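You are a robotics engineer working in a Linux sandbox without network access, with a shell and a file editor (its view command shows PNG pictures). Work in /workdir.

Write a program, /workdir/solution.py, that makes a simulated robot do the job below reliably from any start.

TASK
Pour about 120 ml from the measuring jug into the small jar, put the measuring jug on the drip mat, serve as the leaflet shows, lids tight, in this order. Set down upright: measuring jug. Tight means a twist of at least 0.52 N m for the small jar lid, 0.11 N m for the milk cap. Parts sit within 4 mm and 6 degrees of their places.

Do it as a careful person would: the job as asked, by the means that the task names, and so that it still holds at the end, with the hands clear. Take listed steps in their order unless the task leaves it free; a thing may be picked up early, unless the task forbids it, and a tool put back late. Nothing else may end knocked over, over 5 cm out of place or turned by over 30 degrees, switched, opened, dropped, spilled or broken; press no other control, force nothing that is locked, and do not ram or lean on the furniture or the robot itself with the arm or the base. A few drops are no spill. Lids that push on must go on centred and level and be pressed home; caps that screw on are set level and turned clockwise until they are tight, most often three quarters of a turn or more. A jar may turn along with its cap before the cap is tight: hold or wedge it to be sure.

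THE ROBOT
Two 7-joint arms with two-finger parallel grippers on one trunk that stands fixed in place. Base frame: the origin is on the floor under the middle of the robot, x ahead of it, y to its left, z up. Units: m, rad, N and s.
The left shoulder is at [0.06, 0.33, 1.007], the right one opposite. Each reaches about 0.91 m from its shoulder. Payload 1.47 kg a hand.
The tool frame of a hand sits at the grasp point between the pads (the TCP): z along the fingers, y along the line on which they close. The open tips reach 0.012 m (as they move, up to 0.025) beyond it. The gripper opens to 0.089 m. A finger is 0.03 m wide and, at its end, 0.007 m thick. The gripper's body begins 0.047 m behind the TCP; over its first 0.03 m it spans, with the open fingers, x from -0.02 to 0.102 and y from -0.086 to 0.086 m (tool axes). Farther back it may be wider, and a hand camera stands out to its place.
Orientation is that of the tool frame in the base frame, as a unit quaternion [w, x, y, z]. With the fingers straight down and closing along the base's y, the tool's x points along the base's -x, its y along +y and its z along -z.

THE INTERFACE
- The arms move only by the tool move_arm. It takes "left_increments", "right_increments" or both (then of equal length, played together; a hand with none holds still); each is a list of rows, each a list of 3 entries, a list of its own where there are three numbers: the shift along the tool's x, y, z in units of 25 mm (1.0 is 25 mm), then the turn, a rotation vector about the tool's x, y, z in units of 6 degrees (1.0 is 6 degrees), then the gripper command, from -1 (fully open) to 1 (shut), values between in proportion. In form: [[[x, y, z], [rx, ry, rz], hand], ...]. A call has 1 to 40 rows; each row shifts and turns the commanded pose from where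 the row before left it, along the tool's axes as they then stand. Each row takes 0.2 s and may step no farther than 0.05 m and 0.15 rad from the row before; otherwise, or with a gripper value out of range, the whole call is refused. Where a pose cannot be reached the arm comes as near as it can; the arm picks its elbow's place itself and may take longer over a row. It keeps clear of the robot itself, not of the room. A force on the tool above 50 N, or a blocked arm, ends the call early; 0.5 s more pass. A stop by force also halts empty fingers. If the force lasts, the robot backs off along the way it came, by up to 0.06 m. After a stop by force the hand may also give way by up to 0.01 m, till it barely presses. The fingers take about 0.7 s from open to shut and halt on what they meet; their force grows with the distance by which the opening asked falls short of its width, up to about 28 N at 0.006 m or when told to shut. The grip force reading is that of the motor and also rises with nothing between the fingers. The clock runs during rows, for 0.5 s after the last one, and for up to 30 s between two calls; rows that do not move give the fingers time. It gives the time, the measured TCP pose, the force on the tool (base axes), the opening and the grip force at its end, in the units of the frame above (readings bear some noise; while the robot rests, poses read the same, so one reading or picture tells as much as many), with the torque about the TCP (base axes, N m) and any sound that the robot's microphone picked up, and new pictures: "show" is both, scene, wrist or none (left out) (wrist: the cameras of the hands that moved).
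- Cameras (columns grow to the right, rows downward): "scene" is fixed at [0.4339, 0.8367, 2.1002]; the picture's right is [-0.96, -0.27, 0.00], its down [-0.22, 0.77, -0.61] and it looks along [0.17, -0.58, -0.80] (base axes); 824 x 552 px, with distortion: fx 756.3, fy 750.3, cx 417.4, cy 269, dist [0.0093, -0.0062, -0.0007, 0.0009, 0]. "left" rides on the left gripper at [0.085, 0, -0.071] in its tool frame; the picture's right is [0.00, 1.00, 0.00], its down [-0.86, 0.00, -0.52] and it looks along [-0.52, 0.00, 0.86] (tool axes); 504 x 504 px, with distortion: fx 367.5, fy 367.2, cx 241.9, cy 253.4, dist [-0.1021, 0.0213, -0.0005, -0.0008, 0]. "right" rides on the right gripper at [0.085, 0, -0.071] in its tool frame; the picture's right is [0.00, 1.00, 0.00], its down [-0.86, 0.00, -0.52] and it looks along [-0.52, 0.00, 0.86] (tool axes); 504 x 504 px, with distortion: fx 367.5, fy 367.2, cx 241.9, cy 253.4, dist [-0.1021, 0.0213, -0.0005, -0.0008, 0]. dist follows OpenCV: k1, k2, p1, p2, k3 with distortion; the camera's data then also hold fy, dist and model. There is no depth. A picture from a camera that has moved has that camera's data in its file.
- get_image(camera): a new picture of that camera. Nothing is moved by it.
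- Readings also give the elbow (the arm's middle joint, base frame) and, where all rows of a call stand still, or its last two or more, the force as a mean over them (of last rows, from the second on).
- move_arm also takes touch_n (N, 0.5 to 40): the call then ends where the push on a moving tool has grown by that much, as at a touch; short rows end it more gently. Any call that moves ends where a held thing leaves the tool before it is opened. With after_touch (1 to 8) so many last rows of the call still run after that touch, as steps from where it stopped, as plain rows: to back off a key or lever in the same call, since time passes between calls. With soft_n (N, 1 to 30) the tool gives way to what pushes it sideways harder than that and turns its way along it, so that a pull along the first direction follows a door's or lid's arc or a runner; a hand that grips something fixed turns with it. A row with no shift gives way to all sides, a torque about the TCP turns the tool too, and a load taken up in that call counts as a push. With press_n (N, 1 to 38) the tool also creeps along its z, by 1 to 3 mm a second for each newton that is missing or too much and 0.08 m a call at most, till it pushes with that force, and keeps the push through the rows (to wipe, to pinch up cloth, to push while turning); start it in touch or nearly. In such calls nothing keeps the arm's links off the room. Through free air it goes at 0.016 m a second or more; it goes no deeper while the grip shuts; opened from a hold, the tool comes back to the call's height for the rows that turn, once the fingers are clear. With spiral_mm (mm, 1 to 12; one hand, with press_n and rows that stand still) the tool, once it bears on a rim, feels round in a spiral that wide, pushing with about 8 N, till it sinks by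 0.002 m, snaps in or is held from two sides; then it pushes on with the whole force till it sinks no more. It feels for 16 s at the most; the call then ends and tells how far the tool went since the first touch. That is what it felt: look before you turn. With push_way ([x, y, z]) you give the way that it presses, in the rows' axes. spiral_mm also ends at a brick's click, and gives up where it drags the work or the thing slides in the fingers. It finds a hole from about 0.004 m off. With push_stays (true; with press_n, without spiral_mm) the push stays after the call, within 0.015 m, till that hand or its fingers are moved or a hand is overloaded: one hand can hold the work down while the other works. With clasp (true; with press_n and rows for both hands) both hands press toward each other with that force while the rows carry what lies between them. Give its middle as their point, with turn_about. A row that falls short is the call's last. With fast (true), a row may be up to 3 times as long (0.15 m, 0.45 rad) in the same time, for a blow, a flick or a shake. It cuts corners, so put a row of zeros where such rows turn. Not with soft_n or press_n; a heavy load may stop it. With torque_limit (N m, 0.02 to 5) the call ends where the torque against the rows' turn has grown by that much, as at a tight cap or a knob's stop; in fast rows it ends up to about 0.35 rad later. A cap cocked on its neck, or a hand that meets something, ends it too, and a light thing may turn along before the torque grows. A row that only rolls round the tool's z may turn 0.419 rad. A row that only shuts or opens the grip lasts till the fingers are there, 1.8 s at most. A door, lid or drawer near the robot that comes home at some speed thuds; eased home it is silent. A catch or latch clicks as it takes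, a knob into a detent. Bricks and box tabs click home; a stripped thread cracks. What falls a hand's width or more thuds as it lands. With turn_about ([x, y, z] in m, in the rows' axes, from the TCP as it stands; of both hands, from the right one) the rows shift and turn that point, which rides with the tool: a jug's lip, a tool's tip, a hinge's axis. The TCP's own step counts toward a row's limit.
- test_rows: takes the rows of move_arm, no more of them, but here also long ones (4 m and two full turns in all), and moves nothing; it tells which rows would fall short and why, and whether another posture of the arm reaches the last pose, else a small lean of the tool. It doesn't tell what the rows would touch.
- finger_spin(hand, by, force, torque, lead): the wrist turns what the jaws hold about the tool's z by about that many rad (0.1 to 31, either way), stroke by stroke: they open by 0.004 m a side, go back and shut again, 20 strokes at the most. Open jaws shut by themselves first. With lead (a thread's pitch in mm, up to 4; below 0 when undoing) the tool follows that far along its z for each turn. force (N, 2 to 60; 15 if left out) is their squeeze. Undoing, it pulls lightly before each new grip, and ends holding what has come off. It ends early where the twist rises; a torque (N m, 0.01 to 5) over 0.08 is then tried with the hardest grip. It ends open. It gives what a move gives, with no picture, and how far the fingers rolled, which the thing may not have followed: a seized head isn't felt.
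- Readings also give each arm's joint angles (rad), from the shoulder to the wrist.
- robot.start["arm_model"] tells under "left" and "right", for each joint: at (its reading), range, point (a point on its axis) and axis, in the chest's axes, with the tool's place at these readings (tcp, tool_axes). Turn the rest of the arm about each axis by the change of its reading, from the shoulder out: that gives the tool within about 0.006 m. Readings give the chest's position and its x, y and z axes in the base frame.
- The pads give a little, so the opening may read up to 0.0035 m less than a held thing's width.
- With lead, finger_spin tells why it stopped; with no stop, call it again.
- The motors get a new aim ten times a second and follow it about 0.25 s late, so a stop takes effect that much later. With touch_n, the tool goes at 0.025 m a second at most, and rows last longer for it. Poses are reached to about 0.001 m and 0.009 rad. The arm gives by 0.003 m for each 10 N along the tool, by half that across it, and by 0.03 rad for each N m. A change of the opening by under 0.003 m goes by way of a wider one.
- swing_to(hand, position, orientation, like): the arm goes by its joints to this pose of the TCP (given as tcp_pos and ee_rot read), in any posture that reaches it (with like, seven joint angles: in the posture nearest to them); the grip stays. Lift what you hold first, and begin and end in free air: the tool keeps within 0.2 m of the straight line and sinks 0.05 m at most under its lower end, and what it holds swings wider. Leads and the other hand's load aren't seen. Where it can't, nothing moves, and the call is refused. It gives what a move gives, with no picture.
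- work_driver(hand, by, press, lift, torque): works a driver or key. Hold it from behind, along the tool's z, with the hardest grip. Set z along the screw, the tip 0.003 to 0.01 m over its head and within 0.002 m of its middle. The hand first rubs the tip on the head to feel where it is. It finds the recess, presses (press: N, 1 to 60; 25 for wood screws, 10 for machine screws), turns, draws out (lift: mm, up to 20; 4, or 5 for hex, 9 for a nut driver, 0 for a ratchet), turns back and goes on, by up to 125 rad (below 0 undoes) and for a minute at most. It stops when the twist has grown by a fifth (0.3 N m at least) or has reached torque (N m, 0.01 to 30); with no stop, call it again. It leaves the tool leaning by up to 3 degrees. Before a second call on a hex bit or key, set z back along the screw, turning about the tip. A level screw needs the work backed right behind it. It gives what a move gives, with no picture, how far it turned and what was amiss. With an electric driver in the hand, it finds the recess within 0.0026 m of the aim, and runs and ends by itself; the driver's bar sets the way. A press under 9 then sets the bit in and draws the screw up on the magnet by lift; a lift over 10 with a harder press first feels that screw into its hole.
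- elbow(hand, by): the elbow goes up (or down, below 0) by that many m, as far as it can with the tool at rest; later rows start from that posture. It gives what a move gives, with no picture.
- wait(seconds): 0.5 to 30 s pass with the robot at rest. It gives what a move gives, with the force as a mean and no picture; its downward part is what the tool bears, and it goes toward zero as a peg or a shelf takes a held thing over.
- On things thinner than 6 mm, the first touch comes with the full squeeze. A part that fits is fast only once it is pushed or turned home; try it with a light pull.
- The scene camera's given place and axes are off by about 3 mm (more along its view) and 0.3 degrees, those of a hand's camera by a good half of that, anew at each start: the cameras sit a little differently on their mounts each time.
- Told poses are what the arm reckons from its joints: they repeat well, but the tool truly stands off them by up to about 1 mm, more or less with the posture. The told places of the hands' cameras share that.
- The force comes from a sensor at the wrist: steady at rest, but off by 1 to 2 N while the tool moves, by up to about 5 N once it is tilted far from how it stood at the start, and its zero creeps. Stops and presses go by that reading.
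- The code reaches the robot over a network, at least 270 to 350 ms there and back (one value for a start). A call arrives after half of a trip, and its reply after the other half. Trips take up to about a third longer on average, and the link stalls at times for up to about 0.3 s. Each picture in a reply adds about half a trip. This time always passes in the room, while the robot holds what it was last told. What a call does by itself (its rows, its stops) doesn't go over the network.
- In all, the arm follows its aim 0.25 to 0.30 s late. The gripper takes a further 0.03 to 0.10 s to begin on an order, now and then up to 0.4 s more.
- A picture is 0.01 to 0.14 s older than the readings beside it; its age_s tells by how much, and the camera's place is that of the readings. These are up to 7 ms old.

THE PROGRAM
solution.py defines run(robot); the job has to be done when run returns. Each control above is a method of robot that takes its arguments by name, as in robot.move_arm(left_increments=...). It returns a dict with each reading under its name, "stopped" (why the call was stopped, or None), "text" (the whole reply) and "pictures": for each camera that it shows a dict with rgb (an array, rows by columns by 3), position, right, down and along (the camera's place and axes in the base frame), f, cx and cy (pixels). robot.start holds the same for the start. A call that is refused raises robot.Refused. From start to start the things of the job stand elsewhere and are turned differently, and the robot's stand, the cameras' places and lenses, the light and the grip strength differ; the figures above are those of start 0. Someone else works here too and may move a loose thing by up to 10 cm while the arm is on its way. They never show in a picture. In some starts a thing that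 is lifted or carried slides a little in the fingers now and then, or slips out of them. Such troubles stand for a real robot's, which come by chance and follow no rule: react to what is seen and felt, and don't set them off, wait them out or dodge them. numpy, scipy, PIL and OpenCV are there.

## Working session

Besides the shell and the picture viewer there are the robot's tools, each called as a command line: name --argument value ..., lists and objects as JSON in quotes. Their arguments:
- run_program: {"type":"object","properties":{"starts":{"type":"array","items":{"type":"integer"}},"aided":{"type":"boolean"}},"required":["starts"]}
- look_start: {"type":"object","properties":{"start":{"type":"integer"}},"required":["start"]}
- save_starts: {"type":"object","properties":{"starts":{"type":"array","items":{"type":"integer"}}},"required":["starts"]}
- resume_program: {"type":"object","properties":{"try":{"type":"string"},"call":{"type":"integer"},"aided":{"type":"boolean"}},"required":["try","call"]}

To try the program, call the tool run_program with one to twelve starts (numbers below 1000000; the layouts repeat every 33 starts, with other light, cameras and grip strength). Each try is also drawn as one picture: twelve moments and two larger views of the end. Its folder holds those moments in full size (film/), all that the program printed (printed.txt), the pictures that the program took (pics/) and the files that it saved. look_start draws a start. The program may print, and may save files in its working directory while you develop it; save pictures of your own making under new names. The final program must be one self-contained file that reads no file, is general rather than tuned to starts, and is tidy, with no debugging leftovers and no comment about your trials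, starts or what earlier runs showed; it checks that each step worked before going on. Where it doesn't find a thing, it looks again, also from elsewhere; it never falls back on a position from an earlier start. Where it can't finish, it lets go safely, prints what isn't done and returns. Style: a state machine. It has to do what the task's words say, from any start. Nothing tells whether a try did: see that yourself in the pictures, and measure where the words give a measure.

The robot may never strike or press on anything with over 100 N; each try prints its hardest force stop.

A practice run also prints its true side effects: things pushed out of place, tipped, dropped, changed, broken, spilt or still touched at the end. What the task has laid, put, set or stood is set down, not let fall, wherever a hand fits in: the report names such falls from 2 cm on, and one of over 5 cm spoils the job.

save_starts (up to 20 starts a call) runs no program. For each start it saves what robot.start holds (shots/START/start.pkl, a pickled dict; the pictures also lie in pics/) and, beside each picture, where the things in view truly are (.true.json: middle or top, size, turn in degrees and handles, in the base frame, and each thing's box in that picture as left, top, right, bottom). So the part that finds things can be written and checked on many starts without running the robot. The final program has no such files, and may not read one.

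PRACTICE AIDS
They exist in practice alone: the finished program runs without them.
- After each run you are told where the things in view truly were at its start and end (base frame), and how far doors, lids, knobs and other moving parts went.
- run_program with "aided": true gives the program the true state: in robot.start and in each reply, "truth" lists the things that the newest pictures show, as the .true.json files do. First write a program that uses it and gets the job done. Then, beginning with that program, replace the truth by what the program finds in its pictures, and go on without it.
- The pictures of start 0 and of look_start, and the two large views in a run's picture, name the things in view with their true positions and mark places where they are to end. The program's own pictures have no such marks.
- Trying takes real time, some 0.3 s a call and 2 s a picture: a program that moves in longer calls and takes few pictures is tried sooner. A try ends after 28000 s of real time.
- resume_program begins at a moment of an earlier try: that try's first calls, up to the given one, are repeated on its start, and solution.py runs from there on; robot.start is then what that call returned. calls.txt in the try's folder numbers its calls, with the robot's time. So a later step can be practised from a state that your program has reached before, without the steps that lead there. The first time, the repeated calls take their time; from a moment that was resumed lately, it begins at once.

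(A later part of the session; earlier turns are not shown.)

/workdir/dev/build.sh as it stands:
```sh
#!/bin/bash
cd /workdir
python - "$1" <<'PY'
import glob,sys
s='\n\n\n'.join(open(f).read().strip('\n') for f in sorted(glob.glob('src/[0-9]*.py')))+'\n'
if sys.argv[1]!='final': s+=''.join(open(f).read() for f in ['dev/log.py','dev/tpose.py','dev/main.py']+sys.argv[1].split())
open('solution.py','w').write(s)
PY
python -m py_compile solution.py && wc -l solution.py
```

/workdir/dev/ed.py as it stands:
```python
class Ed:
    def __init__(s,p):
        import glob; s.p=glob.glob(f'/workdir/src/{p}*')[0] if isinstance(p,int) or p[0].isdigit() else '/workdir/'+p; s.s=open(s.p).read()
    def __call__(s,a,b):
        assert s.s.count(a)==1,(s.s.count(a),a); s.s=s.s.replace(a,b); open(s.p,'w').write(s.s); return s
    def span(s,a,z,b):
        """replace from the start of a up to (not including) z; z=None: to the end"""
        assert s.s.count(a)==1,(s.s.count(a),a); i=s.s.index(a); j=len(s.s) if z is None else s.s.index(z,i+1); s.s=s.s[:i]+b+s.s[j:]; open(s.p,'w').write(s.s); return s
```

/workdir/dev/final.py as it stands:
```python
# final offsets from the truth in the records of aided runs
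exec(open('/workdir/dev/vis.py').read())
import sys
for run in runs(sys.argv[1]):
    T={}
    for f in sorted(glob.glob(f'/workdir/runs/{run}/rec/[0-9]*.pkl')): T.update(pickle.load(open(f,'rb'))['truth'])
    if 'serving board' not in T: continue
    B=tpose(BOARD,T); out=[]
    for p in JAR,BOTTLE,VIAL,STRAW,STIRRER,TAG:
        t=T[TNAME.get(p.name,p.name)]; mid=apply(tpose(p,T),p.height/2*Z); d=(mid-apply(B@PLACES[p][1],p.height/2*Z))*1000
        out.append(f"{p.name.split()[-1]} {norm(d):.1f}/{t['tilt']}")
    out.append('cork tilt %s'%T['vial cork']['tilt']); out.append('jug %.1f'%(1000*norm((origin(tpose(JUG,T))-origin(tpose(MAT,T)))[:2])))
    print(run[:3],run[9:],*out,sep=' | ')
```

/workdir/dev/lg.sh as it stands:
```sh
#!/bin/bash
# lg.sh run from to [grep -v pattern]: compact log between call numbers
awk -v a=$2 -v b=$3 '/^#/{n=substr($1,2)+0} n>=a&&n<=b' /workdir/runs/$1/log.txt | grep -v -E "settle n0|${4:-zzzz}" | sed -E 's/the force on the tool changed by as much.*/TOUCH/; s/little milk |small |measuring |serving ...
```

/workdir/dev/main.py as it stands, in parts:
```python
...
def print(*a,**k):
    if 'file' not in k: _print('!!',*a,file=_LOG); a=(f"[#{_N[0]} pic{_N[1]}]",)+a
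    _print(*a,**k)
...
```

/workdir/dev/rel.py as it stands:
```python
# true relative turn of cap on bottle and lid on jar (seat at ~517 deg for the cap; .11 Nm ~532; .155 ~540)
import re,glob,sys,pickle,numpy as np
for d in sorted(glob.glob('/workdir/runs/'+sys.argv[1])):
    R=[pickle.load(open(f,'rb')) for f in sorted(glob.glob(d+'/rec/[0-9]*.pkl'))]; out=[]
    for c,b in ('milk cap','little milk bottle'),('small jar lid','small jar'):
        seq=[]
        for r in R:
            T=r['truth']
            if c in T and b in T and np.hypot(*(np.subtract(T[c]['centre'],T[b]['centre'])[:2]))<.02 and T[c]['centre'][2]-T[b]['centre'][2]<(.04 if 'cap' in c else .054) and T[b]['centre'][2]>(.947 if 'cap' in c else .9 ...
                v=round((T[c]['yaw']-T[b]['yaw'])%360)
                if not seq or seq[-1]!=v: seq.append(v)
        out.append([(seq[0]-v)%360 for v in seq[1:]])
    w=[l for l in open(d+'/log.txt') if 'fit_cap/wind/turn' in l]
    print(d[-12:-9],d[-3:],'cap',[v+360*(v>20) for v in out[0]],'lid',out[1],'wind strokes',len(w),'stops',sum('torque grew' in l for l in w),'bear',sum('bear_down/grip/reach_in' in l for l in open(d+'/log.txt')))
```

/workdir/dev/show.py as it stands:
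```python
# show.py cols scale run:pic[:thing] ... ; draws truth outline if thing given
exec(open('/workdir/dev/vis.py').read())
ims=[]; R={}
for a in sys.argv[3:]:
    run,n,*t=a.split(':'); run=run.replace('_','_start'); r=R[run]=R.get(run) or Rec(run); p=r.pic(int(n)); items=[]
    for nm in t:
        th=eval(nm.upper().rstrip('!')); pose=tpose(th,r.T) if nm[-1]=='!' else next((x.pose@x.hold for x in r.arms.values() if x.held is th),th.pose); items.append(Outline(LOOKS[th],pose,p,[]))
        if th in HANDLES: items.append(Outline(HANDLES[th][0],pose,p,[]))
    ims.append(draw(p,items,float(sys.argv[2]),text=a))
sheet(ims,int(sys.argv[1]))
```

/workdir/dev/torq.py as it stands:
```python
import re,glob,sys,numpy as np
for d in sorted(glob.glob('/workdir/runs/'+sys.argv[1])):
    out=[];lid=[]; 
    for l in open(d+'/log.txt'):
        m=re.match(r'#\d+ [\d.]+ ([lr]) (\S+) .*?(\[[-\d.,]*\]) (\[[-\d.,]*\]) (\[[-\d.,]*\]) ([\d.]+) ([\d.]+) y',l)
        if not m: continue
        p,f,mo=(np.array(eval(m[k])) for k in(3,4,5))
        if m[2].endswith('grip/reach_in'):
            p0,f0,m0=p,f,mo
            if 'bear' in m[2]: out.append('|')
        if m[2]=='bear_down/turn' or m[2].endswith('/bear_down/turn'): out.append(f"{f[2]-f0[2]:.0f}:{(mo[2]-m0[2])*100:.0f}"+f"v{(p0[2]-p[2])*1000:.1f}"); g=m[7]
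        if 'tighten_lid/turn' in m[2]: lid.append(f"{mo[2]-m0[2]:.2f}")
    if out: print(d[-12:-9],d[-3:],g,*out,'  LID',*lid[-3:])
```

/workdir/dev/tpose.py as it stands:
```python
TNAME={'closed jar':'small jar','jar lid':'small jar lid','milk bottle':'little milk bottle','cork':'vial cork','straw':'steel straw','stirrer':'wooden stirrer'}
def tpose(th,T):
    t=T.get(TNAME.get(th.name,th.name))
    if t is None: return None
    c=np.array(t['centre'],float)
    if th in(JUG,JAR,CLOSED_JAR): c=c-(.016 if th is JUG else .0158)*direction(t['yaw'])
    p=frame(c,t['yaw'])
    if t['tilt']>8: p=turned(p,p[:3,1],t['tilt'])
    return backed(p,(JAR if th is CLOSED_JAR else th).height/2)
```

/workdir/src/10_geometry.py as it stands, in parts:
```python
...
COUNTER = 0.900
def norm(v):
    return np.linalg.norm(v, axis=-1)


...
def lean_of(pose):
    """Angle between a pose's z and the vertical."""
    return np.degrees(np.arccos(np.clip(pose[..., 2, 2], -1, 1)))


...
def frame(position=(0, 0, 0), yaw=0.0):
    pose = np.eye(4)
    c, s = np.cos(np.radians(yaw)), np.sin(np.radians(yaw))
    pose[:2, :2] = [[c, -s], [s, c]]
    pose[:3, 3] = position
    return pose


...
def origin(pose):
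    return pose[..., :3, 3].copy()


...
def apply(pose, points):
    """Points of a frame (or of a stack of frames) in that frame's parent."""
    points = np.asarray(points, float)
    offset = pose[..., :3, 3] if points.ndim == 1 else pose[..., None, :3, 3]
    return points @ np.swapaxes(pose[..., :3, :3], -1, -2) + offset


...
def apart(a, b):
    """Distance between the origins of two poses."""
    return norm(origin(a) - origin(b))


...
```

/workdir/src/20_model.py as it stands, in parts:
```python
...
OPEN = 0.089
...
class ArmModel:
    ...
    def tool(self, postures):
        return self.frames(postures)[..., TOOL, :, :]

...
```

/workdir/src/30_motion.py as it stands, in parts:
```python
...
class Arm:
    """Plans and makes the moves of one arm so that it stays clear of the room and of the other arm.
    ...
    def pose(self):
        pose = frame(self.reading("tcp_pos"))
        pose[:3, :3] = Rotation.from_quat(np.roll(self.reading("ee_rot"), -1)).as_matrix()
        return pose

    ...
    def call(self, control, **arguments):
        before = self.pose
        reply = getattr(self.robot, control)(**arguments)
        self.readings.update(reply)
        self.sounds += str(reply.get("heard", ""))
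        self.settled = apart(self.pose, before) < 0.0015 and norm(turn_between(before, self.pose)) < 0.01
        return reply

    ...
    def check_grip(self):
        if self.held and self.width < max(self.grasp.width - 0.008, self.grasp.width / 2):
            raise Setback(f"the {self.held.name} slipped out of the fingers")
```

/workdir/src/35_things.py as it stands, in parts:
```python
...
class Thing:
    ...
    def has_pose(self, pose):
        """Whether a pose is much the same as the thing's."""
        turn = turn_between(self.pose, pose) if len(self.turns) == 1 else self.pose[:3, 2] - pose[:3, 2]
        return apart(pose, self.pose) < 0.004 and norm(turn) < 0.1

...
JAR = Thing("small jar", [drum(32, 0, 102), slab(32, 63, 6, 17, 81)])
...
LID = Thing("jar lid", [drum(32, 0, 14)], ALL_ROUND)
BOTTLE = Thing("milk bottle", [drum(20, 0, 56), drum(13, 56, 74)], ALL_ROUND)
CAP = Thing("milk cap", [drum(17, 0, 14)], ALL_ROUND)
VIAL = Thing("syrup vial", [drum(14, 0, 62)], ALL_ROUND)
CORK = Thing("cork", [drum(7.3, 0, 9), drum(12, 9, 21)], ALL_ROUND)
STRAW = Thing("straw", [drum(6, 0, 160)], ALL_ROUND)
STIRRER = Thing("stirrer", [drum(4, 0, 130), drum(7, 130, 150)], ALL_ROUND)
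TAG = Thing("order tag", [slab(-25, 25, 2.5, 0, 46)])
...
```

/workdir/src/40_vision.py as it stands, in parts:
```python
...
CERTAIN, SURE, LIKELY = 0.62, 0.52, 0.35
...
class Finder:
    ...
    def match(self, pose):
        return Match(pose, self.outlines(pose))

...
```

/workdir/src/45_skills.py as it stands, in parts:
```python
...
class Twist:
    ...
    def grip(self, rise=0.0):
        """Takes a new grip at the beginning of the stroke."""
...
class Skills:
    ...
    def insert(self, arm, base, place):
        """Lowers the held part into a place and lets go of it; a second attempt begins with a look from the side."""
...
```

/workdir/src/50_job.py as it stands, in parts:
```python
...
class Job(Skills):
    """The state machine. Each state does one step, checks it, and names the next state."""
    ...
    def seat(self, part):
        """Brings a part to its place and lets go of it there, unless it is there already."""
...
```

```bash
cd /workdir && dev/lg.sh 026_start258 418 480 | cut -c1-250 | grep -v "travel/.*y[-0-9.]* *$" | head -24; python dev/show.py 4 0.7 026_258:66 026_258:67 026_258:68 026_258:74 026_258:75 026_258:76 026_258:83 026_258:84
```

```text
#418 850.5 r travel/glide/move n7 [.6915,-.1275,1.1277] [.5,1.5,-1.1] [-.03,-.01,-.1] .0888 .0 y60.2 | P80r
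#421 857.3 r travel/<genexpr>/swing n0 [.4352,-.1214,1.136] [.2,.3,.0] [-.04,.04,.02] .0888 .1 y-105.1 | P81r
#424 861.8 r travel/<genexpr>/swing n0 [.3984,-.3639,1.1361] [.5,.3,-.3] [-.03,.1,.01] .0888 .0 y-134.7 | P82r | FIND cap 6p q0.84 h1 [.419 .29 .9] err(-.8,.8,.1) lean0.0/0 cpu0.4
#428 870.6 l travel/<genexpr>/swing n0 [.4193,.225,.9973] [.6,-.8,.8] [.07,.08,.03] .0888 .1 y-89.8 | P83l | FIND cap 4p q0.73 h1 [.42 .289 .9] err(-.2,-.5,-.0) lean0.0/0 cpu0.6
STATE fit_cap after call 430
#432 879.1 l seize/close_on/grip n1 [.4318,.2953,.9897] [.1,.3,.7] [-.04,.02,.0] .048 .0 y30.1 | P84l | TRACK cap l0.63 c0.42 n327 moved[.9 1.6 .] err(.7,1.1,-.0) lean0.0/0
#434 880.8 l seize/close_on/move n1 [.4308,.2962,.9747] [.3,.2,.5] [-.03,.06,-.01] .048 .0 y30.0 
#435 883.4 l seize/close_on/reach_in n9 touch_n=7 [.4237,.2919,.9309] [-.1,.2,.5] [-.02,.0,-.01] .048 .0 y30.0 
#436 884.7 l close_on/squeeze/grip n1 [.4237,.2919,.9307] [.1,.1,.5] [.0,.03,-.01] .0332 27.6 y30.1 
#437 886.6 l lift/withdraw/move n5 [.4238,.2925,.9764] [.2,-.1,.2] [.03,.06,-.02] .0332 28.1 y30.1 
#439 892.2 l travel/glide/move n5 [.6296,.0777,1.0524] [-.1,.5,.0] [-.07,.0,-.03] .0332 27.8 y120.2 | P85l | INHAND cap l0.80 n319 moved[.1 -. .3] [-.3 .4 .] err(.0,1.7,-.3) lean0.7/0 was(.1,1.6,-.0) lean0.3/0 | TRACK bottle l0.83 c0.52 n380 moved[.1
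#442 896.0 l seat/insert/move n4 [.6301,.0777,1.0253] [-.1,.3,.3] [-.03,.0,-.02] .0332 27.9 y120.0 | P86l | INHAND cap l0.75 n319 moved[-.1 . .1] [-.1 .2 -.] err(-.2,.9,.1) lean0.3/1 was(-.3,1.0,.2) lean0.3/1 | TRACK bottle l0.71 c0.38 n248 moved[-. 
#445 899.2 l seat/insert/move n2 [.6301,.0764,1.0197] [.1,.3,-.2] [-.04,.02,-.01] .0332 27.8 y120.0 
#447 901.9 l seat/insert/move n1 [.6293,.0779,1.0206] [.0,.4,.1] [-.05,.0,-.03] .0332 28.2 y120.0 
#449 905.7 l seat/insert/lower n10 touch_n=4 [.6294,.0777,1.0107] [-.1,.2,.8] [-.04,.01,-.01] .0332 28.1 y120.0 TOUCH
#450 907.2 l seat/insert/lower n5 touch_n=4 [.6294,.0777,1.0107] [.0,.2,.7] [-.06,.0,-.02] .0332 28.6 y120.0 TOUCH
#451 908.6 l insert/release/grip n1 [.6294,.0777,1.0106] [.0,.2,.3] [-.02,.02,-.02] .048 .1 y120.0 
#452 910.7 l release/withdraw/move n6 [.6242,.0863,1.069] [.2,.2,.2] [-.01,.03,-.03] .048 .0 y120.0 | P87l | TRACK cap l0.78 c0.59 n326 moved[-.3 .7 .1] err(-.2,.5,-.3) lean0.0/0
#455 914.4 l travel/<genexpr>/swing n0 [.6314,.0762,1.0453] [.2,.1,.2] [-.01,.05,-.01] .048 .1 y135.2 | P88l | TRACK cap l0.81 c0.46 n371 moved[-.1 .2 .1] err(-.3,.7,-.2) lean0.0/0
#458 917.5 l wind/come_to_twist/move n1 [.63,.0754,1.0364] [.3,-.3,.7] [.04,.06,-.01] .048 .0 y135.1 
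#459 919.5 l wind/grip/reach_in n6 touch_n=7 [.6312,.0755,1.0068] [.3,.1,.1] [-.02,.05,.0] .048 .0 y135.1 
#460 921.0 l grip/squeeze/grip n1 [.631,.0756,1.0074] [.0,-.1,.2] [.03,-.01,-.01] .0332 28.0 y135.0 
#461 926.9 l fit_cap/wind/turn n25 press_n=12 torque_limit=.08 [.6321,.0747,1.005] [1.5,-.6,11.3] [-.02,-.02,.0] .0332 27.5 y-65.0 
```

View /workdir/tmp/m.png

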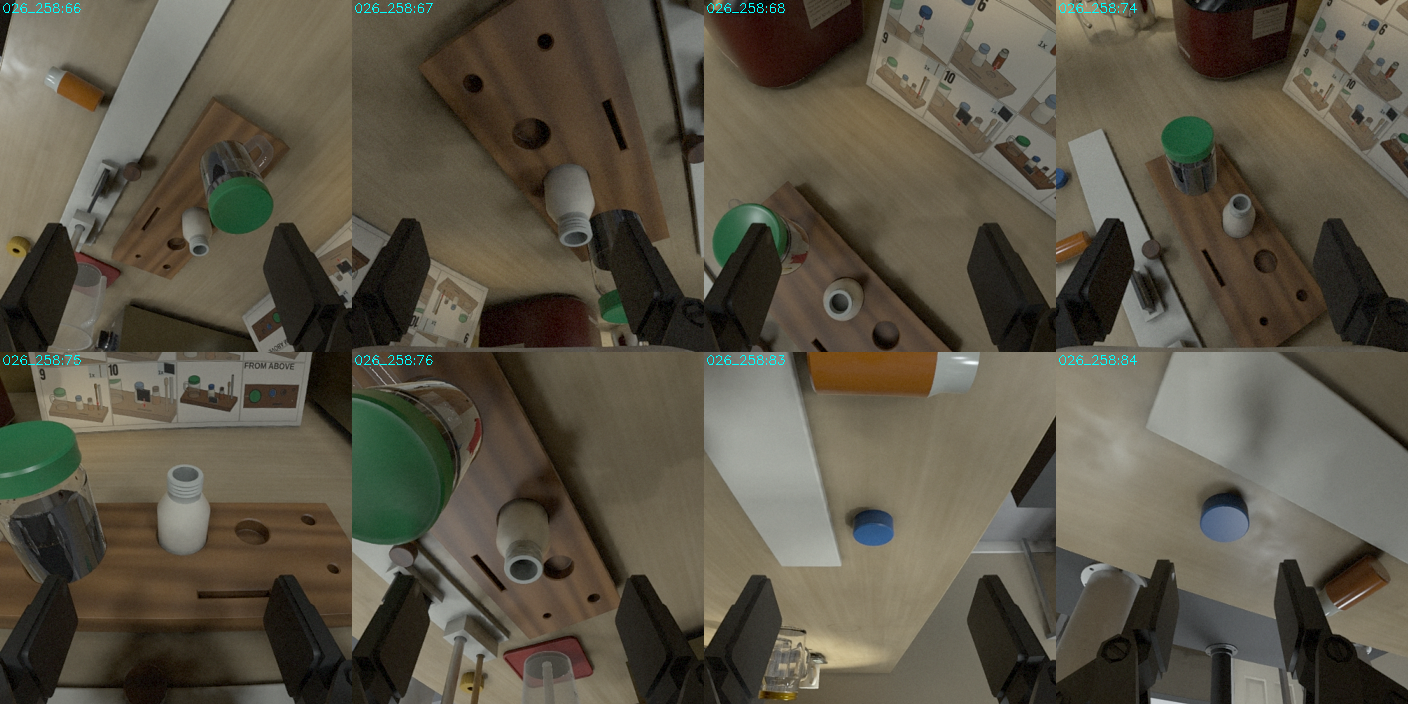

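```bash
cd /workdir && sed -n 1,175p src/30_motion.py
```

```text
# ------------------------------------------------------------------------------------------------- motion

class Setback(Exception):
    """A step did not work out; the state machine looks again and has another go."""


class Plan:
    """One of several offered strokes, with the postures along it and its cost."""

    def __init__(self, arm, index, stroke, trail, cost):
        self.arm, self.index, self.stroke, self.cost = arm, index, stroke, cost
        self.trail, self.first, self.last = trail, trail[0], trail[-1]

    def space(self, hand, *more):
        """Centres and radii of balls that cover the room that the arm takes up in this stroke and in more postures."""
        postures = np.vstack([self.trail[np.linspace(0, len(self.trail) - 1, 5).astype(int)], *more])
        centres, radii = self.arm.outline(postures, hand)
        return centres.reshape(-1, 3), np.tile(radii, len(centres))


class Arm:
    """Plans and makes the moves of one arm so that it stays clear of the room and of the other arm.

    held is the thing in the hand, hold its pose in the tool frame, grasp the way it was taken, and attempts how often
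    it has been offered to its place. While the hand is at close quarters with something, way_out is the shift
    that gets it clear. whim blurs the costs of plans, so that a step that keeps failing is tried in other ways.
    """

    def __init__(self, robot, name, readings):
        self.robot, self.name, self.readings = robot, name, readings
        self.model = ArmModel(robot.start["arm_model"][name], robot.start["chest position"][2] * Z)
        self.other = None
        self.opening, self.settled = OPEN, True
        self.held = self.hold = self.grasp = self.way_out = None
        self.attempts, self.sounds = 0, ""
        self.random, self.whim = np.random.default_rng(0), 0.0

    def reading(self, what):
        return np.array(self.readings[f"{self.name}_{what}"], float)

    @property
    def posture(self):
        return self.reading("joint angles")

    @property
    def width(self):
        return float(self.reading("width"))

    @property
    def pose(self):
        pose = frame(self.reading("tcp_pos"))
        pose[:3, :3] = Rotation.from_quat(np.roll(self.reading("ee_rot"), -1)).as_matrix()
        return pose

    def hand(self):
        """Balls round the gripper as it is now and round what it holds."""
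        balls = hand_balls([self.width])
        return np.concatenate([balls, self.held.balls(self.hold)]) if self.held else balls

    def outline(self, posture=None, hand=None):
        """Centres and radii of all balls round this arm."""
        hand = self.hand() if hand is None else hand
        centres = self.model.centres(self.posture if posture is None else posture, hand)
        return centres, np.concatenate([self.model.balls, hand])[:, 3]

    # Planning

    def gaps(self, postures, hand, blocks, other=None, margin=0.0):
        """Free distance of every ball in each posture from the room, the other arm and the arm itself."""
        centres, radii = self.outline(postures, hand)
        gaps = distance_to(blocks, centres) - radii
        other = self.other.outline() if other is None else other
        gaps = np.minimum(gaps, distance_to_balls(*other, centres) - radii - BODY_MARGIN)
        gaps -= margin * np.minimum(norm(centres - self.model.shoulder) / 0.4, 1)
        links = np.concatenate([self.model.links, np.full(len(hand), TOOL)])
        for outer, inner in ((links >= 5, links <= 2), (links == TOOL, (links == 3) | (links == 4))):
            outer = outer & (radii > 0.012)
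            between = norm(centres[..., outer, None, :] - centres[..., None, inner, :]) - radii[inner]
            gaps[..., outer] = np.minimum(gaps[..., outer], between.min(-1) - radii[outer] + ARM_MARGIN)
        return gaps

    @staticmethod
    def crowding(gaps, balls):
        """Cost of being near to things; infinite on contact."""
        cost = np.sqrt(np.exp(-2 * np.maximum(gaps, 0) / balls[:, 4]).sum(-1))
        return np.where(gaps.min(-1) > 0, 3 * cost, np.inf)

    def effort(self, postures, hand, blocks, other=None):
        balls = np.concatenate([self.model.balls, hand])
        return self.model.strain(postures) + self.crowding(self.gaps(postures, hand, blocks, other), balls)

    def rate(self, strokes, hand, blocks, costs=0.0, other=None, near=None, breadth=60):
        """Plans for those of the strokes (lists of key poses) that the arm can make, the best first."""
        strokes = np.array(strokes)
        if not len(strokes):
            return []
        near = self.posture if near is None else near
        paths = densify(strokes)
        costs = self.random.uniform(-self.whim, self.whim, len(strokes)) + costs
        other = self.other.outline() if other is None else other
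        palm = hand[:len(PALM_BALLS)]
        first_guess = costs + np.maximum(
            self.crowding(distance_to(blocks, apply(paths, hand[:, :3])) - hand[:, 3], hand),
            self.crowding(distance_to_balls(*other, apply(paths, palm[:, :3])) - palm[:, 3] - BODY_MARGIN, palm)).max(1)
        free = np.flatnonzero(np.isfinite(first_guess))
        postures, owner = self.model.solve(strokes[free, -1])
        owner = free[owner]
        score = first_guess[owner] + self.model.strain(postures) + 0.15 * norm(postures - near)
        postures, owner = self.shortlist(postures, owner, score, breadth, 30)
        score = costs[owner] + self.effort(postures, hand, blocks, other) + 0.15 * norm(postures - near)
        postures, owner = self.shortlist(postures, owner, score, breadth, 4)
        if not len(owner):
            return []
        trails = self.model.track(postures, paths[owner, ::-1])[:, ::-1]
        whole = np.isfinite(self.model.strain(trails)).all(1)
        trails, owner = trails[whole], owner[whole]
        score = costs[owner] + self.effort(trails, hand, blocks, other).max(1) + 0.15 * norm(trails[:, 0] - near)
        plans = {}
        for i in np.argsort(score):
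            if np.isfinite(score[i]) and owner[i] not in plans:
                plans[owner[i]] = Plan(self, owner[i], strokes[owner[i]], trails[i], score[i])
        return list(plans.values())

    @staticmethod
    def shortlist(postures, owner, score, owners, each):
        """The best few clearly different postures of each of the best owners."""
        order = np.argsort(score)
        order = order[np.isfinite(score[order])]
        cells = np.column_stack([owner[order], np.round(postures[order][:, [0, 2, 4]] / 0.45)])
        order = order[np.sort(np.unique(cells, axis=0, return_index=True)[1])]
        best = list(dict.fromkeys(owner[order]))[:owners]
        keep = np.array([i for number in best for i in order[owner[order] == number][:each]], int)
        return postures[keep], owner[keep]

    def swingable(self, starts, ends, upright):
        """Whether straight joint moves keep the tool near its straight way, and the load upright."""
        tools = self.model.tool(np.linspace(starts, ends, 7))
        places = origin(tools)
        straying = norm(places - np.linspace(places[0], places[-1], 7)).max(0)
        sinking = np.minimum(places[0, :, 2], places[-1, :, 2]) - places[..., 2].min(0)
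        axis, limit = upright or (Z, 180)
        return (straying < 0.15) & (sinking < 0.035) & ((tools[..., 2, :3] @ axis).min(0) >= np.cos(np.radians(limit)))

    def swing_cost(self, start, end, hand, blocks, floor):
        """Cost of a straight joint move; infinite if it is not clear."""
        span = abs(end - start).max()
        shares = np.linspace(0, 1, int(np.clip(span / 0.05, 7, 50)))[:, None]
        margin = SWING_MARGIN * min(span / 0.6, 1) * np.sqrt(4 * shares * (1 - shares))
        gaps = self.gaps(start + shares * (end - start), hand, blocks, margin=margin) - floor
        return 1 + span + self.crowding(gaps, np.concatenate([self.model.balls, hand])).max()

    def exits(self, posture, hand, blocks, floor):
        """The postures that straight moves of the tool lead to out of close quarters, and what these moves cost."""
        tool, lengths = self.model.tool(posture), np.arange(1, 13) * 0.015
        home, aside = unit(self.model.shoulder - origin(tool)), self.model.side * Y
        ways = unit(np.array([Z, -tool[:3, 2], Z + home, 0.4 * Z + aside]))
        paths = np.array([[shifted(tool, length * way) for length in lengths] for way in ways])
        trails = self.model.track(np.tile(posture, (len(ways), 1)), paths)
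        strides = abs(np.diff(trails, axis=1, prepend=np.tile(posture, (len(ways), 1, 1)))).max(2)
        sound = np.isfinite(self.model.strain(trails)) & (strides < 0.17)
        crowding = np.full(sound.shape, np.inf)
        gaps = self.gaps(np.vstack([posture, trails[sound]]), hand, blocks) - floor
        here, *crowding[sound] = self.crowding(gaps, np.concatenate([self.model.balls, hand]))
        costs = (0.6 + 5 * lengths + np.maximum.accumulate(np.maximum(crowding - here, 0), 1))[:, 2::3]
        return np.vstack([posture, trails[:, 2::3][np.isfinite(costs)]]), np.append(0.01, costs[np.isfinite(costs)])

    def route(self, goal, blocks, upright, count):
        """Postures to swing through, from an exit of this posture to an exit of the goal; or None.

        upright is an axis of the tool and how far it may lean. Of the swings between count stopovers, only
        those on the most promising way are checked, until a way turns out clear.
        """
        start, hand = self.posture, self.hand()
        floor = np.minimum(self.gaps(np.array([start, goal]), hand, blocks).min(0) - 0.002, 0)
```

```bash
cd /workdir && python dev/final.py '026*' 2>&1 | cut -c1-220 | head -40; python dev/rel.py '026*' | cut -c1-200; python dev/torq.py '026*' 2>&1 | cut -c1-200 | head -40
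```

```text
026 | 231 | jar 1.7/0 | bottle 0.5/0 | vial 0.3/0 | straw 0.0/0 | stirrer 1.4/0 | tag 0.3/0 | cork tilt 0 | jug 1.2
026 | 232 | jar 0.8/0 | bottle 0.5/0 | vial 0.3/0 | straw 1.4/0 | stirrer 1.0/0 | tag 0.3/0 | cork tilt 0 | jug 1.2
026 | 233 | jar 1.8/0 | bottle 0.7/0 | vial 0.3/0 | straw 1.0/0 | stirrer 1.0/0 | tag 0.3/0 | cork tilt 0 | jug 3.6
026 | 235 | jar 1.1/0 | bottle 0.7/0 | vial 1.0/0 | straw 1.0/0 | stirrer 1.0/0 | tag 1.0/0 | cork tilt 0 | jug 2.8
026 | 236 | jar 1.8/0 | bottle 0.5/0 | vial 0.3/0 | straw 1.0/0 | stirrer 1.4/0 | tag 1.0/0 | cork tilt 0 | jug 3.4
026 | 237 | jar 1.8/0 | bottle 0.5/0 | vial 0.3/0 | straw 1.0/0 | stirrer 1.0/0 | tag 1.6/0 | cork tilt 0 | jug 0.9
026 | 238 | jar 1.3/0 | bottle 0.7/0 | vial 0.3/0 | straw 1.0/0 | stirrer 1.0/0 | tag 0.3/0 | cork tilt 0 | jug 2.7
026 | 242 | jar 1.3/0 | bottle 1.4/0 | vial 1.0/0 | straw 1.0/0 | stirrer 1.0/0 | tag 1.3/0 | cork tilt 0 | jug 0.7
026 | 250 | jar 524.9/0 | bottle 219.0/0 | vial 320.7/0 | straw 142.3/5 | stirrer 112.3/0 | tag 79.7/0 | cork tilt 180 | jug 0.6
026 | 253 | jar 0.5/0 | bottle 0.7/0 | vial 0.3/0 | straw 1.0/0 | stirrer 1.0/0 | tag 1.0/0 | cork tilt 0 | jug 2.7
026 | 254 | jar 2.1/0 | bottle 1.4/0 | vial 1.3/0 | straw 0.0/0 | stirrer 1.0/0 | tag 0.3/0 | cork tilt 0 | jug 0.6
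026 | 258 | jar 1.9/0 | bottle 0.5/0 | vial 1.6/0 | straw 1.0/0 | stirrer 1.0/0 | tag 0.3/0 | cork tilt 0 | jug 6.4
026 231 cap [540] lid [318, 152, 153, 152, 164, 163] wind strokes 9 stops 1 bear 4
026 232 cap [540, 539, 540] lid [349, 184, 196, 195] wind strokes 3 stops 1 bear 3
026 233 cap [541] lid [345, 175, 177, 193] wind strokes 3 stops 1 bear 3
026 235 cap [540] lid [318, 148, 150, 149, 165] wind strokes 3 stops 1 bear 2
026 236 cap [540] lid [254, 84, 87, 86, 103] wind strokes 3 stops 1 bear 2
026 237 cap [540] lid [30, 223, 224, 223, 237, 236, 237] wind strokes 3 stops 1 bear 2
026 238 cap [540] lid [300, 132, 133, 147, 148] wind strokes 3 stops 1 bear 3
026 242 cap [540] lid [29, 223, 224, 235] wind strokes 3 stops 1 bear 3
026 250 cap [] lid [] wind strokes 0 stops 0 bear 0
026 253 cap [539] lid [224, 55, 71] wind strokes 3 stops 1 bear 2
026 254 cap [539] lid [43, 236, 237, 252, 251] wind strokes 3 stops 1 bear 1
026 258 cap [540] lid [339, 169, 170, 169, 184, 183, 184, 183] wind strokes 3 stops 1 bear 1
026 231 28.0 | 12:13v-0.5 14:14v0.0 15:12v2.2 15:7v6.3 | 14:13v0.3 15:14v1.0 15:14v2.5 15:12v8.6 | 14:15v0.3 15:10v1.2 14:-1v5.4 | 12:-1v2.1 16:15v2.9 17:15v3.0 18:14v3.1 20:14v3.3 21:14v3.8 21:12v4.0
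026 232 27.0 | 13:7v1.9 16:8v4.4 17:17v4.6 19:12v5.0 | 15:9v0.4 16:13v1.2 15:7v5.8 | 14:5v1.7 16:14v3.7 18:12v3.8 18:13v3.9 18:15v4.0 21:16v4.1 22:16v4.4   LID 0.60 0.66 0.73
026 233 28.4 | 15:12v0.2 13:4v3.7 17:16v3.8 19:14v4.0 20:14v4.3 20:13v4.7 22:23v4.9 | 15:10v0.3 16:14v0.5 16:12v2.3 15:11v6.6 | 15:12v-0.3 16:10v-0.2 17:16v-0.3 18:15v-0.2 20:20v-0.2 21:13v0.1 19:17v4
026 235 27.8 | 15:12v0.0 15:15v0.2 18:18v0.3 18:15v0.9 17:15v3.9 18:11v8.2 | 15:9v0.5 15:10v0.8 18:12v0.9 18:12v1.1 19:17v1.3 21:14v1.4 23:17v1.5   LID 0.59 0.68 0.80
026 236 23.9 | 13:11v0.4 12:13v0.6 13:11v1.0 15:11v1.5 12:4v5.9 | 12:6v1.8 14:9v1.9 15:10v2.0 16:13v2.0 16:17v2.1 18:11v2.3 19:19v1.8   LID 0.68 0.71 0.81
026 237 25.3 | 15:9v0.5 16:11v0.9 16:15v1.5 17:3v5.4 | 15:10v0.6 16:13v0.8 17:13v1.2 18:16v1.7 18:11v4.6 20:14v8.9   LID 0.63 0.69 0.78
026 238 26.7 | 15:13v0.6 16:10v0.8 18:13v0.9 18:14v1.7 18:7v4.4 18:7v9.8 | 15:9v0.2 16:11v0.4 18:13v0.9 18:11v2.5 18:3v6.8 | 15:7v0.4 16:14v0.5 17:9v0.7 19:12v0.7 20:12v0.8 22:11v0.6 23:14v0.8   LID 0
026 242 27.2 | 14:8v0.2 16:10v0.3 17:8v0.4 19:13v0.4 20:15v0.5 20:14v0.5 22:12v0.7 | 14:13v0.2 16:14v0.4 16:13v0.5 18:13v1.2 18:14v3.3 17:9v8.2 | 14:7v-0.4 15:14v-0.3 16:7v-0.2 18:13v0.2 19:11v0.5 18:
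026 253 28.0 | 16:12v0.5 15:9v3.5 17:11v7.1 | 15:7v2.6 17:14v2.8 20:15v3.0 18:10v3.5 20:10v3.8 21:16v3.9 23:21v4.7   LID 0.61 0.72 0.77
026 254 27.8 | 13:7v0.9 14:8v2.0 16:11v3.4 17:13v3.4 18:14v3.5 20:16v3.6 20:17v3.6   LID 0.49 0.70 0.83
026 258 27.9 | 14:12v0.8 15:11v1.2 18:20v1.4 18:19v1.6 19:13v1.9 20:17v2.0 22:21v2.1   LID 0.00 0.64 0.73
```

```bash
cd /workdir && sed -n 205,320p src/30_motion.py; for d in runs/026*; do echo $d $(grep LEVEL $d/log.txt | tail -3 | awk '{print $2"/"$3"/"$4}'); done
```

```text
        shares = np.clip(self.random.uniform(-0.15, 1.15, count), 0, 1)
        between = start + shares[:, None] * (goal - start)
        poses = np.array([blend(a, b, share) for share in shares])
        swung = self.model.tool(between)
        for i, pose in enumerate(poses):
            turn = swung[i, :3, :3] @ pose[:3, :3].T
            if not may_tip:
                turn = spin(Z * np.arctan2(turn[1, 0] - turn[0, 1], turn[0, 0] + turn[1, 1]))
            pose[:3, :3] = turn @ pose[:3, :3]
        poses = shifted(poses, self.random.uniform([-0.15, -0.15, 0.02], [0.08, 0.15, 0.28], (count, 3)))
        postures, owner = self.model.solve(poses)
        return self.shortlist(postures, owner, norm(postures - between[owner]), count, 1)[0]

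    # Moving

    def call(self, control, **arguments):
        before = self.pose
        reply = getattr(self.robot, control)(**arguments)
        self.readings.update(reply)
        self.sounds += str(reply.get("heard", ""))
        self.settled = apart(self.pose, before) < 0.0015 and norm(turn_between(before, self.pose)) < 0.01
        return reply

    def settle(self):
        """Lets the arm come to rest after a move."""
        if not self.settled:
            self.call("wait", seconds=0.5)

    def travel(self, goal, blocks, upright=None):
        """Swings to a posture; tells whether there was a way."""
        if abs(goal - self.posture).max() < 0.02:
            return True
        routes = (self.route(goal, blocks, upright, count) for count in (30, 100))
        stops = next((route for route in routes if route is not None), None)
        if stops is None:
            return False
        self.glide(stops[0])
        if not all(self.swing(posture) for posture in stops[1:]):
            return False
        self.glide(goal)
        return True

    def swing(self, posture, splits=2):
        """Makes a straight joint move, in parts if it is refused as a whole; tells whether it was made."""
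        pose = self.model.tool(posture)
        quaternion = np.roll(Rotation.from_matrix(pose[:3, :3]).as_quat(), 1)
        try:
            reply = self.call("swing_to", hand=self.name, position=origin(pose).tolist(),
                              orientation=quaternion.tolist(), like=posture.tolist())
        except self.robot.Refused:
            return splits > 0 and all(self.swing(stop, splits - 1) for stop in ((self.posture + posture) / 2, posture))
        if reply["stopped"]:
            raise Setback(f"the {self.name} arm was stopped on its way: {reply['stopped']}")
        return True

    def glide(self, posture):
        """Moves the tool straight to where a posture has it."""
        if apart(self.model.tool(posture), self.pose) > 0.012:
            self.move(self.model.tool(posture))

    def command(self):
        return float(np.clip(1 - 2 * self.opening / OPEN, -1, 1))

    def play(self, rows, **options):
        """Plays rows; returns the last reply."""
        for first in range(0, len(rows), 40):
            reply = self.call("move_arm", **{f"{self.name}_increments": rows[first:first + 40]}, **options)
            if reply["stopped"]:
                break
        return reply

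    def rows_through(self, poses, step, turn):
        rows, at = [], self.pose
        for pose in poses:
            count = steps_between(at, pose, step, turn)
            shift, twist = (origin(pose) - origin(at)) / count, turn_between(at, pose) / count
            for i in range(count):
                axes = at[:3, :3] @ spin(twist * i)
                rows.append([(shift @ axes / 0.025).tolist(), (np.degrees(twist) / 6).tolist(), self.command()])
            at = pose
        return rows

    def probe(self, *poses, step=0.02, turn=0.12, **options):
        """Moves the tool in straight lines through poses; the move may be stopped on the way."""
        return self.play(self.rows_through(poses, step, turn), **options)

    def move(self, *poses, **options):
        """A straight move that has to run to its end."""
        reply = self.probe(*poses, **options)
        if reply["stopped"]:
            raise Setback(f"the {self.name} hand was stopped: {reply['stopped']}")
        return reply

    def stay(self, rows=1, **options):
        return self.play([[[0, 0, 0], [0, 0, 0], self.command()]] * rows, **options)

    def grip(self, opening):
        if opening != self.opening:
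            self.opening = opening
            self.stay()

    def take(self, thing, grasp):
        """Notes that the fingers have shut on a thing, which centres it between them."""
        self.held, self.hold, self.grasp, self.attempts = thing, inverse(self.pose) @ thing.pose, grasp, 0
        self.hold[1, 3] -= apply(self.hold, grasp.point)[1]
        thing.pose = thing.base = None

    def withdraw(self):
        if self.way_out is not None:
            way_out, self.way_out = self.way_out, None
            self.move(shifted(self.pose, way_out), step=0.01)

    def check_grip(self):
        if self.held and self.width < max(self.grasp.width - 0.008, self.grasp.width / 2):
            raise Setback(f"the {self.held.name} slipped out of the fingers")

runs/026_start231 111.5/1.12/tilt78.6 125.0/1.12/tilt80.2 120.0/0.87/tilt80.2
runs/026_start232 106.5/0.88/tilt78.3 123.5/1.09/tilt80.8 120.5/0.96/tilt80.8
runs/026_start233 113.5/1.24/tilt77.9 122.5/1.71/tilt79.1 119.5/1.19/tilt79.1
runs/026_start235 112.5/0.76/tilt79.0 121.0/0.53/tilt80.4 119.0/1.18/tilt80.4
runs/026_start236 116.0/0.56/tilt80.9 125.0/0.76/tilt81.7 120.0/0.59/tilt81.7
runs/026_start237 112.5/0.86/tilt79.0 120.5/0.83/tilt80.4 118.5/0.67/tilt80.4
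runs/026_start238 114.0/0.59/tilt79.8 120.5/0.62/tilt81.0 120.0/0.62/tilt81.0
runs/026_start242 116.0/1.06/tilt78.9 121.0/0.96/tilt79.6 123.0/1.02/tilt79.6
runs/026_start250 115.5/0.81/tilt79.0 119.0/0.71/tilt79.8 122.5/0.76/tilt79.8
runs/026_start253 114.5/0.67/tilt79.8 120.5/0.63/tilt80.9 120.0/0.61/tilt80.9
runs/026_start254 114.5/1.03/tilt79.0 120.0/0.95/tilt80.0 119.5/0.73/tilt80.0
runs/026_start258 113.0/1.12/tilt77.1 121.5/1.16/tilt78.2 124.0/1.10/tilt78.2
```

```bash
cd /workdir && python - <<'E'
import sys; sys.path.insert(0,'/workdir/dev')
from ed import Ed
e=Ed(30)
e("""        self.opening, self.settled = OPEN, True
""","""        self.opening, self.settled, self.stride = OPEN, True, np.zeros(3)
""")
e("""        self.settled = apart(self.pose, before) < 0.0015 and""","""        self.stride = origin(self.pose) - origin(before)
        self.settled = norm(self.stride) < 0.0015 and""")
e=Ed(50)
e("""frame(origin(arm.pose @ arm.hold) * (1, 1, 0) + COUNTER * Z)""","""frame((origin(arm.pose @ arm.hold) - arm.stride / 2) * (1, 1, 0) + COUNTER * Z)""")
e=Ed(45)
e("""            clear = match and match.quality > SURE - 0.07 * (thing is JAR)
            agreeing = agreeing + 1 if match and glimpsed and thing.has_pose(match.pose) else 0
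            if agreeing > 2 and match.lines > LIKELY or clear and match.handle_seen and glimpsed and len(pictures) > 1:
""","""            close = match and glimpsed and norm(apply(match.pose, thing.height / 2 * Z) - thing.middle) < 0.03
            clear = close and match.quality > SURE - 0.07 * (thing is JAR)
            agreeing = agreeing + 1 if close and thing.has_pose(match.pose) else 0
            if agreeing > 2 and match.lines > LIKELY or clear and match.handle_seen and len(pictures) > 1:
""")
E
cat > dev/exp_drop.py <<'E'

# dev only: drop parts on purpose to exercise the recovery
import os
_NO=int(os.getcwd().split('start')[-1].split('_')[0]); _RNG=np.random.default_rng(_NO)
_DROP=[{STRAW,STIRRER,TAG},{BOTTLE,CAP,VIAL,CORK},{STRAW,STIRRER,TAG},{LID,TAG}][_NO%4]
_swing=Arm.swing
def _w(s,posture,splits=2):
    if s.held in _DROP and lean_of(s.pose@s.hold)<10 and apart(s.model.tool(posture),s.pose)>.05:
        _DROP.discard(s.held); _swing(s,s.posture+_RNG.uniform(.15,.6)*(posture-s.posture))
        s.grip(min(s.width+.02,OPEN)); s.call('wait',seconds=.5); s.grip(0); print('DROPPED',s.held.name,origin(s.pose@s.hold).round(3)); _swing(s,posture); s.check_grip()
    return _swing(s,posture,splits)
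Arm.swing=_w
_sv=Job.survey
def survey(j): n=_sv(j); return [j.seat_straw,j.seat_bottle,j.seat_straw,n][_NO%4]
Job.survey=survey
if _NO%4==1:
    def fit_cap(j): j.seat(CAP); return j.seat_vial
    Job.fit_cap=fit_cap; Job.seat_straw=None
if _NO%4==3: Job.take_jug=Job.seat_tag
Job.inspect=None
E
grep -n "1900" dev/*.py; sed -i 's/1900/1100/' dev/log.py; dev/build.sh dev/exp_drop.py; sed -i 's/1100/1900/' dev/log.py
```

```text
dev/log.py:11:    if self.readings['time_s']>1900: raise TimeoutError
2845 solution.py
```

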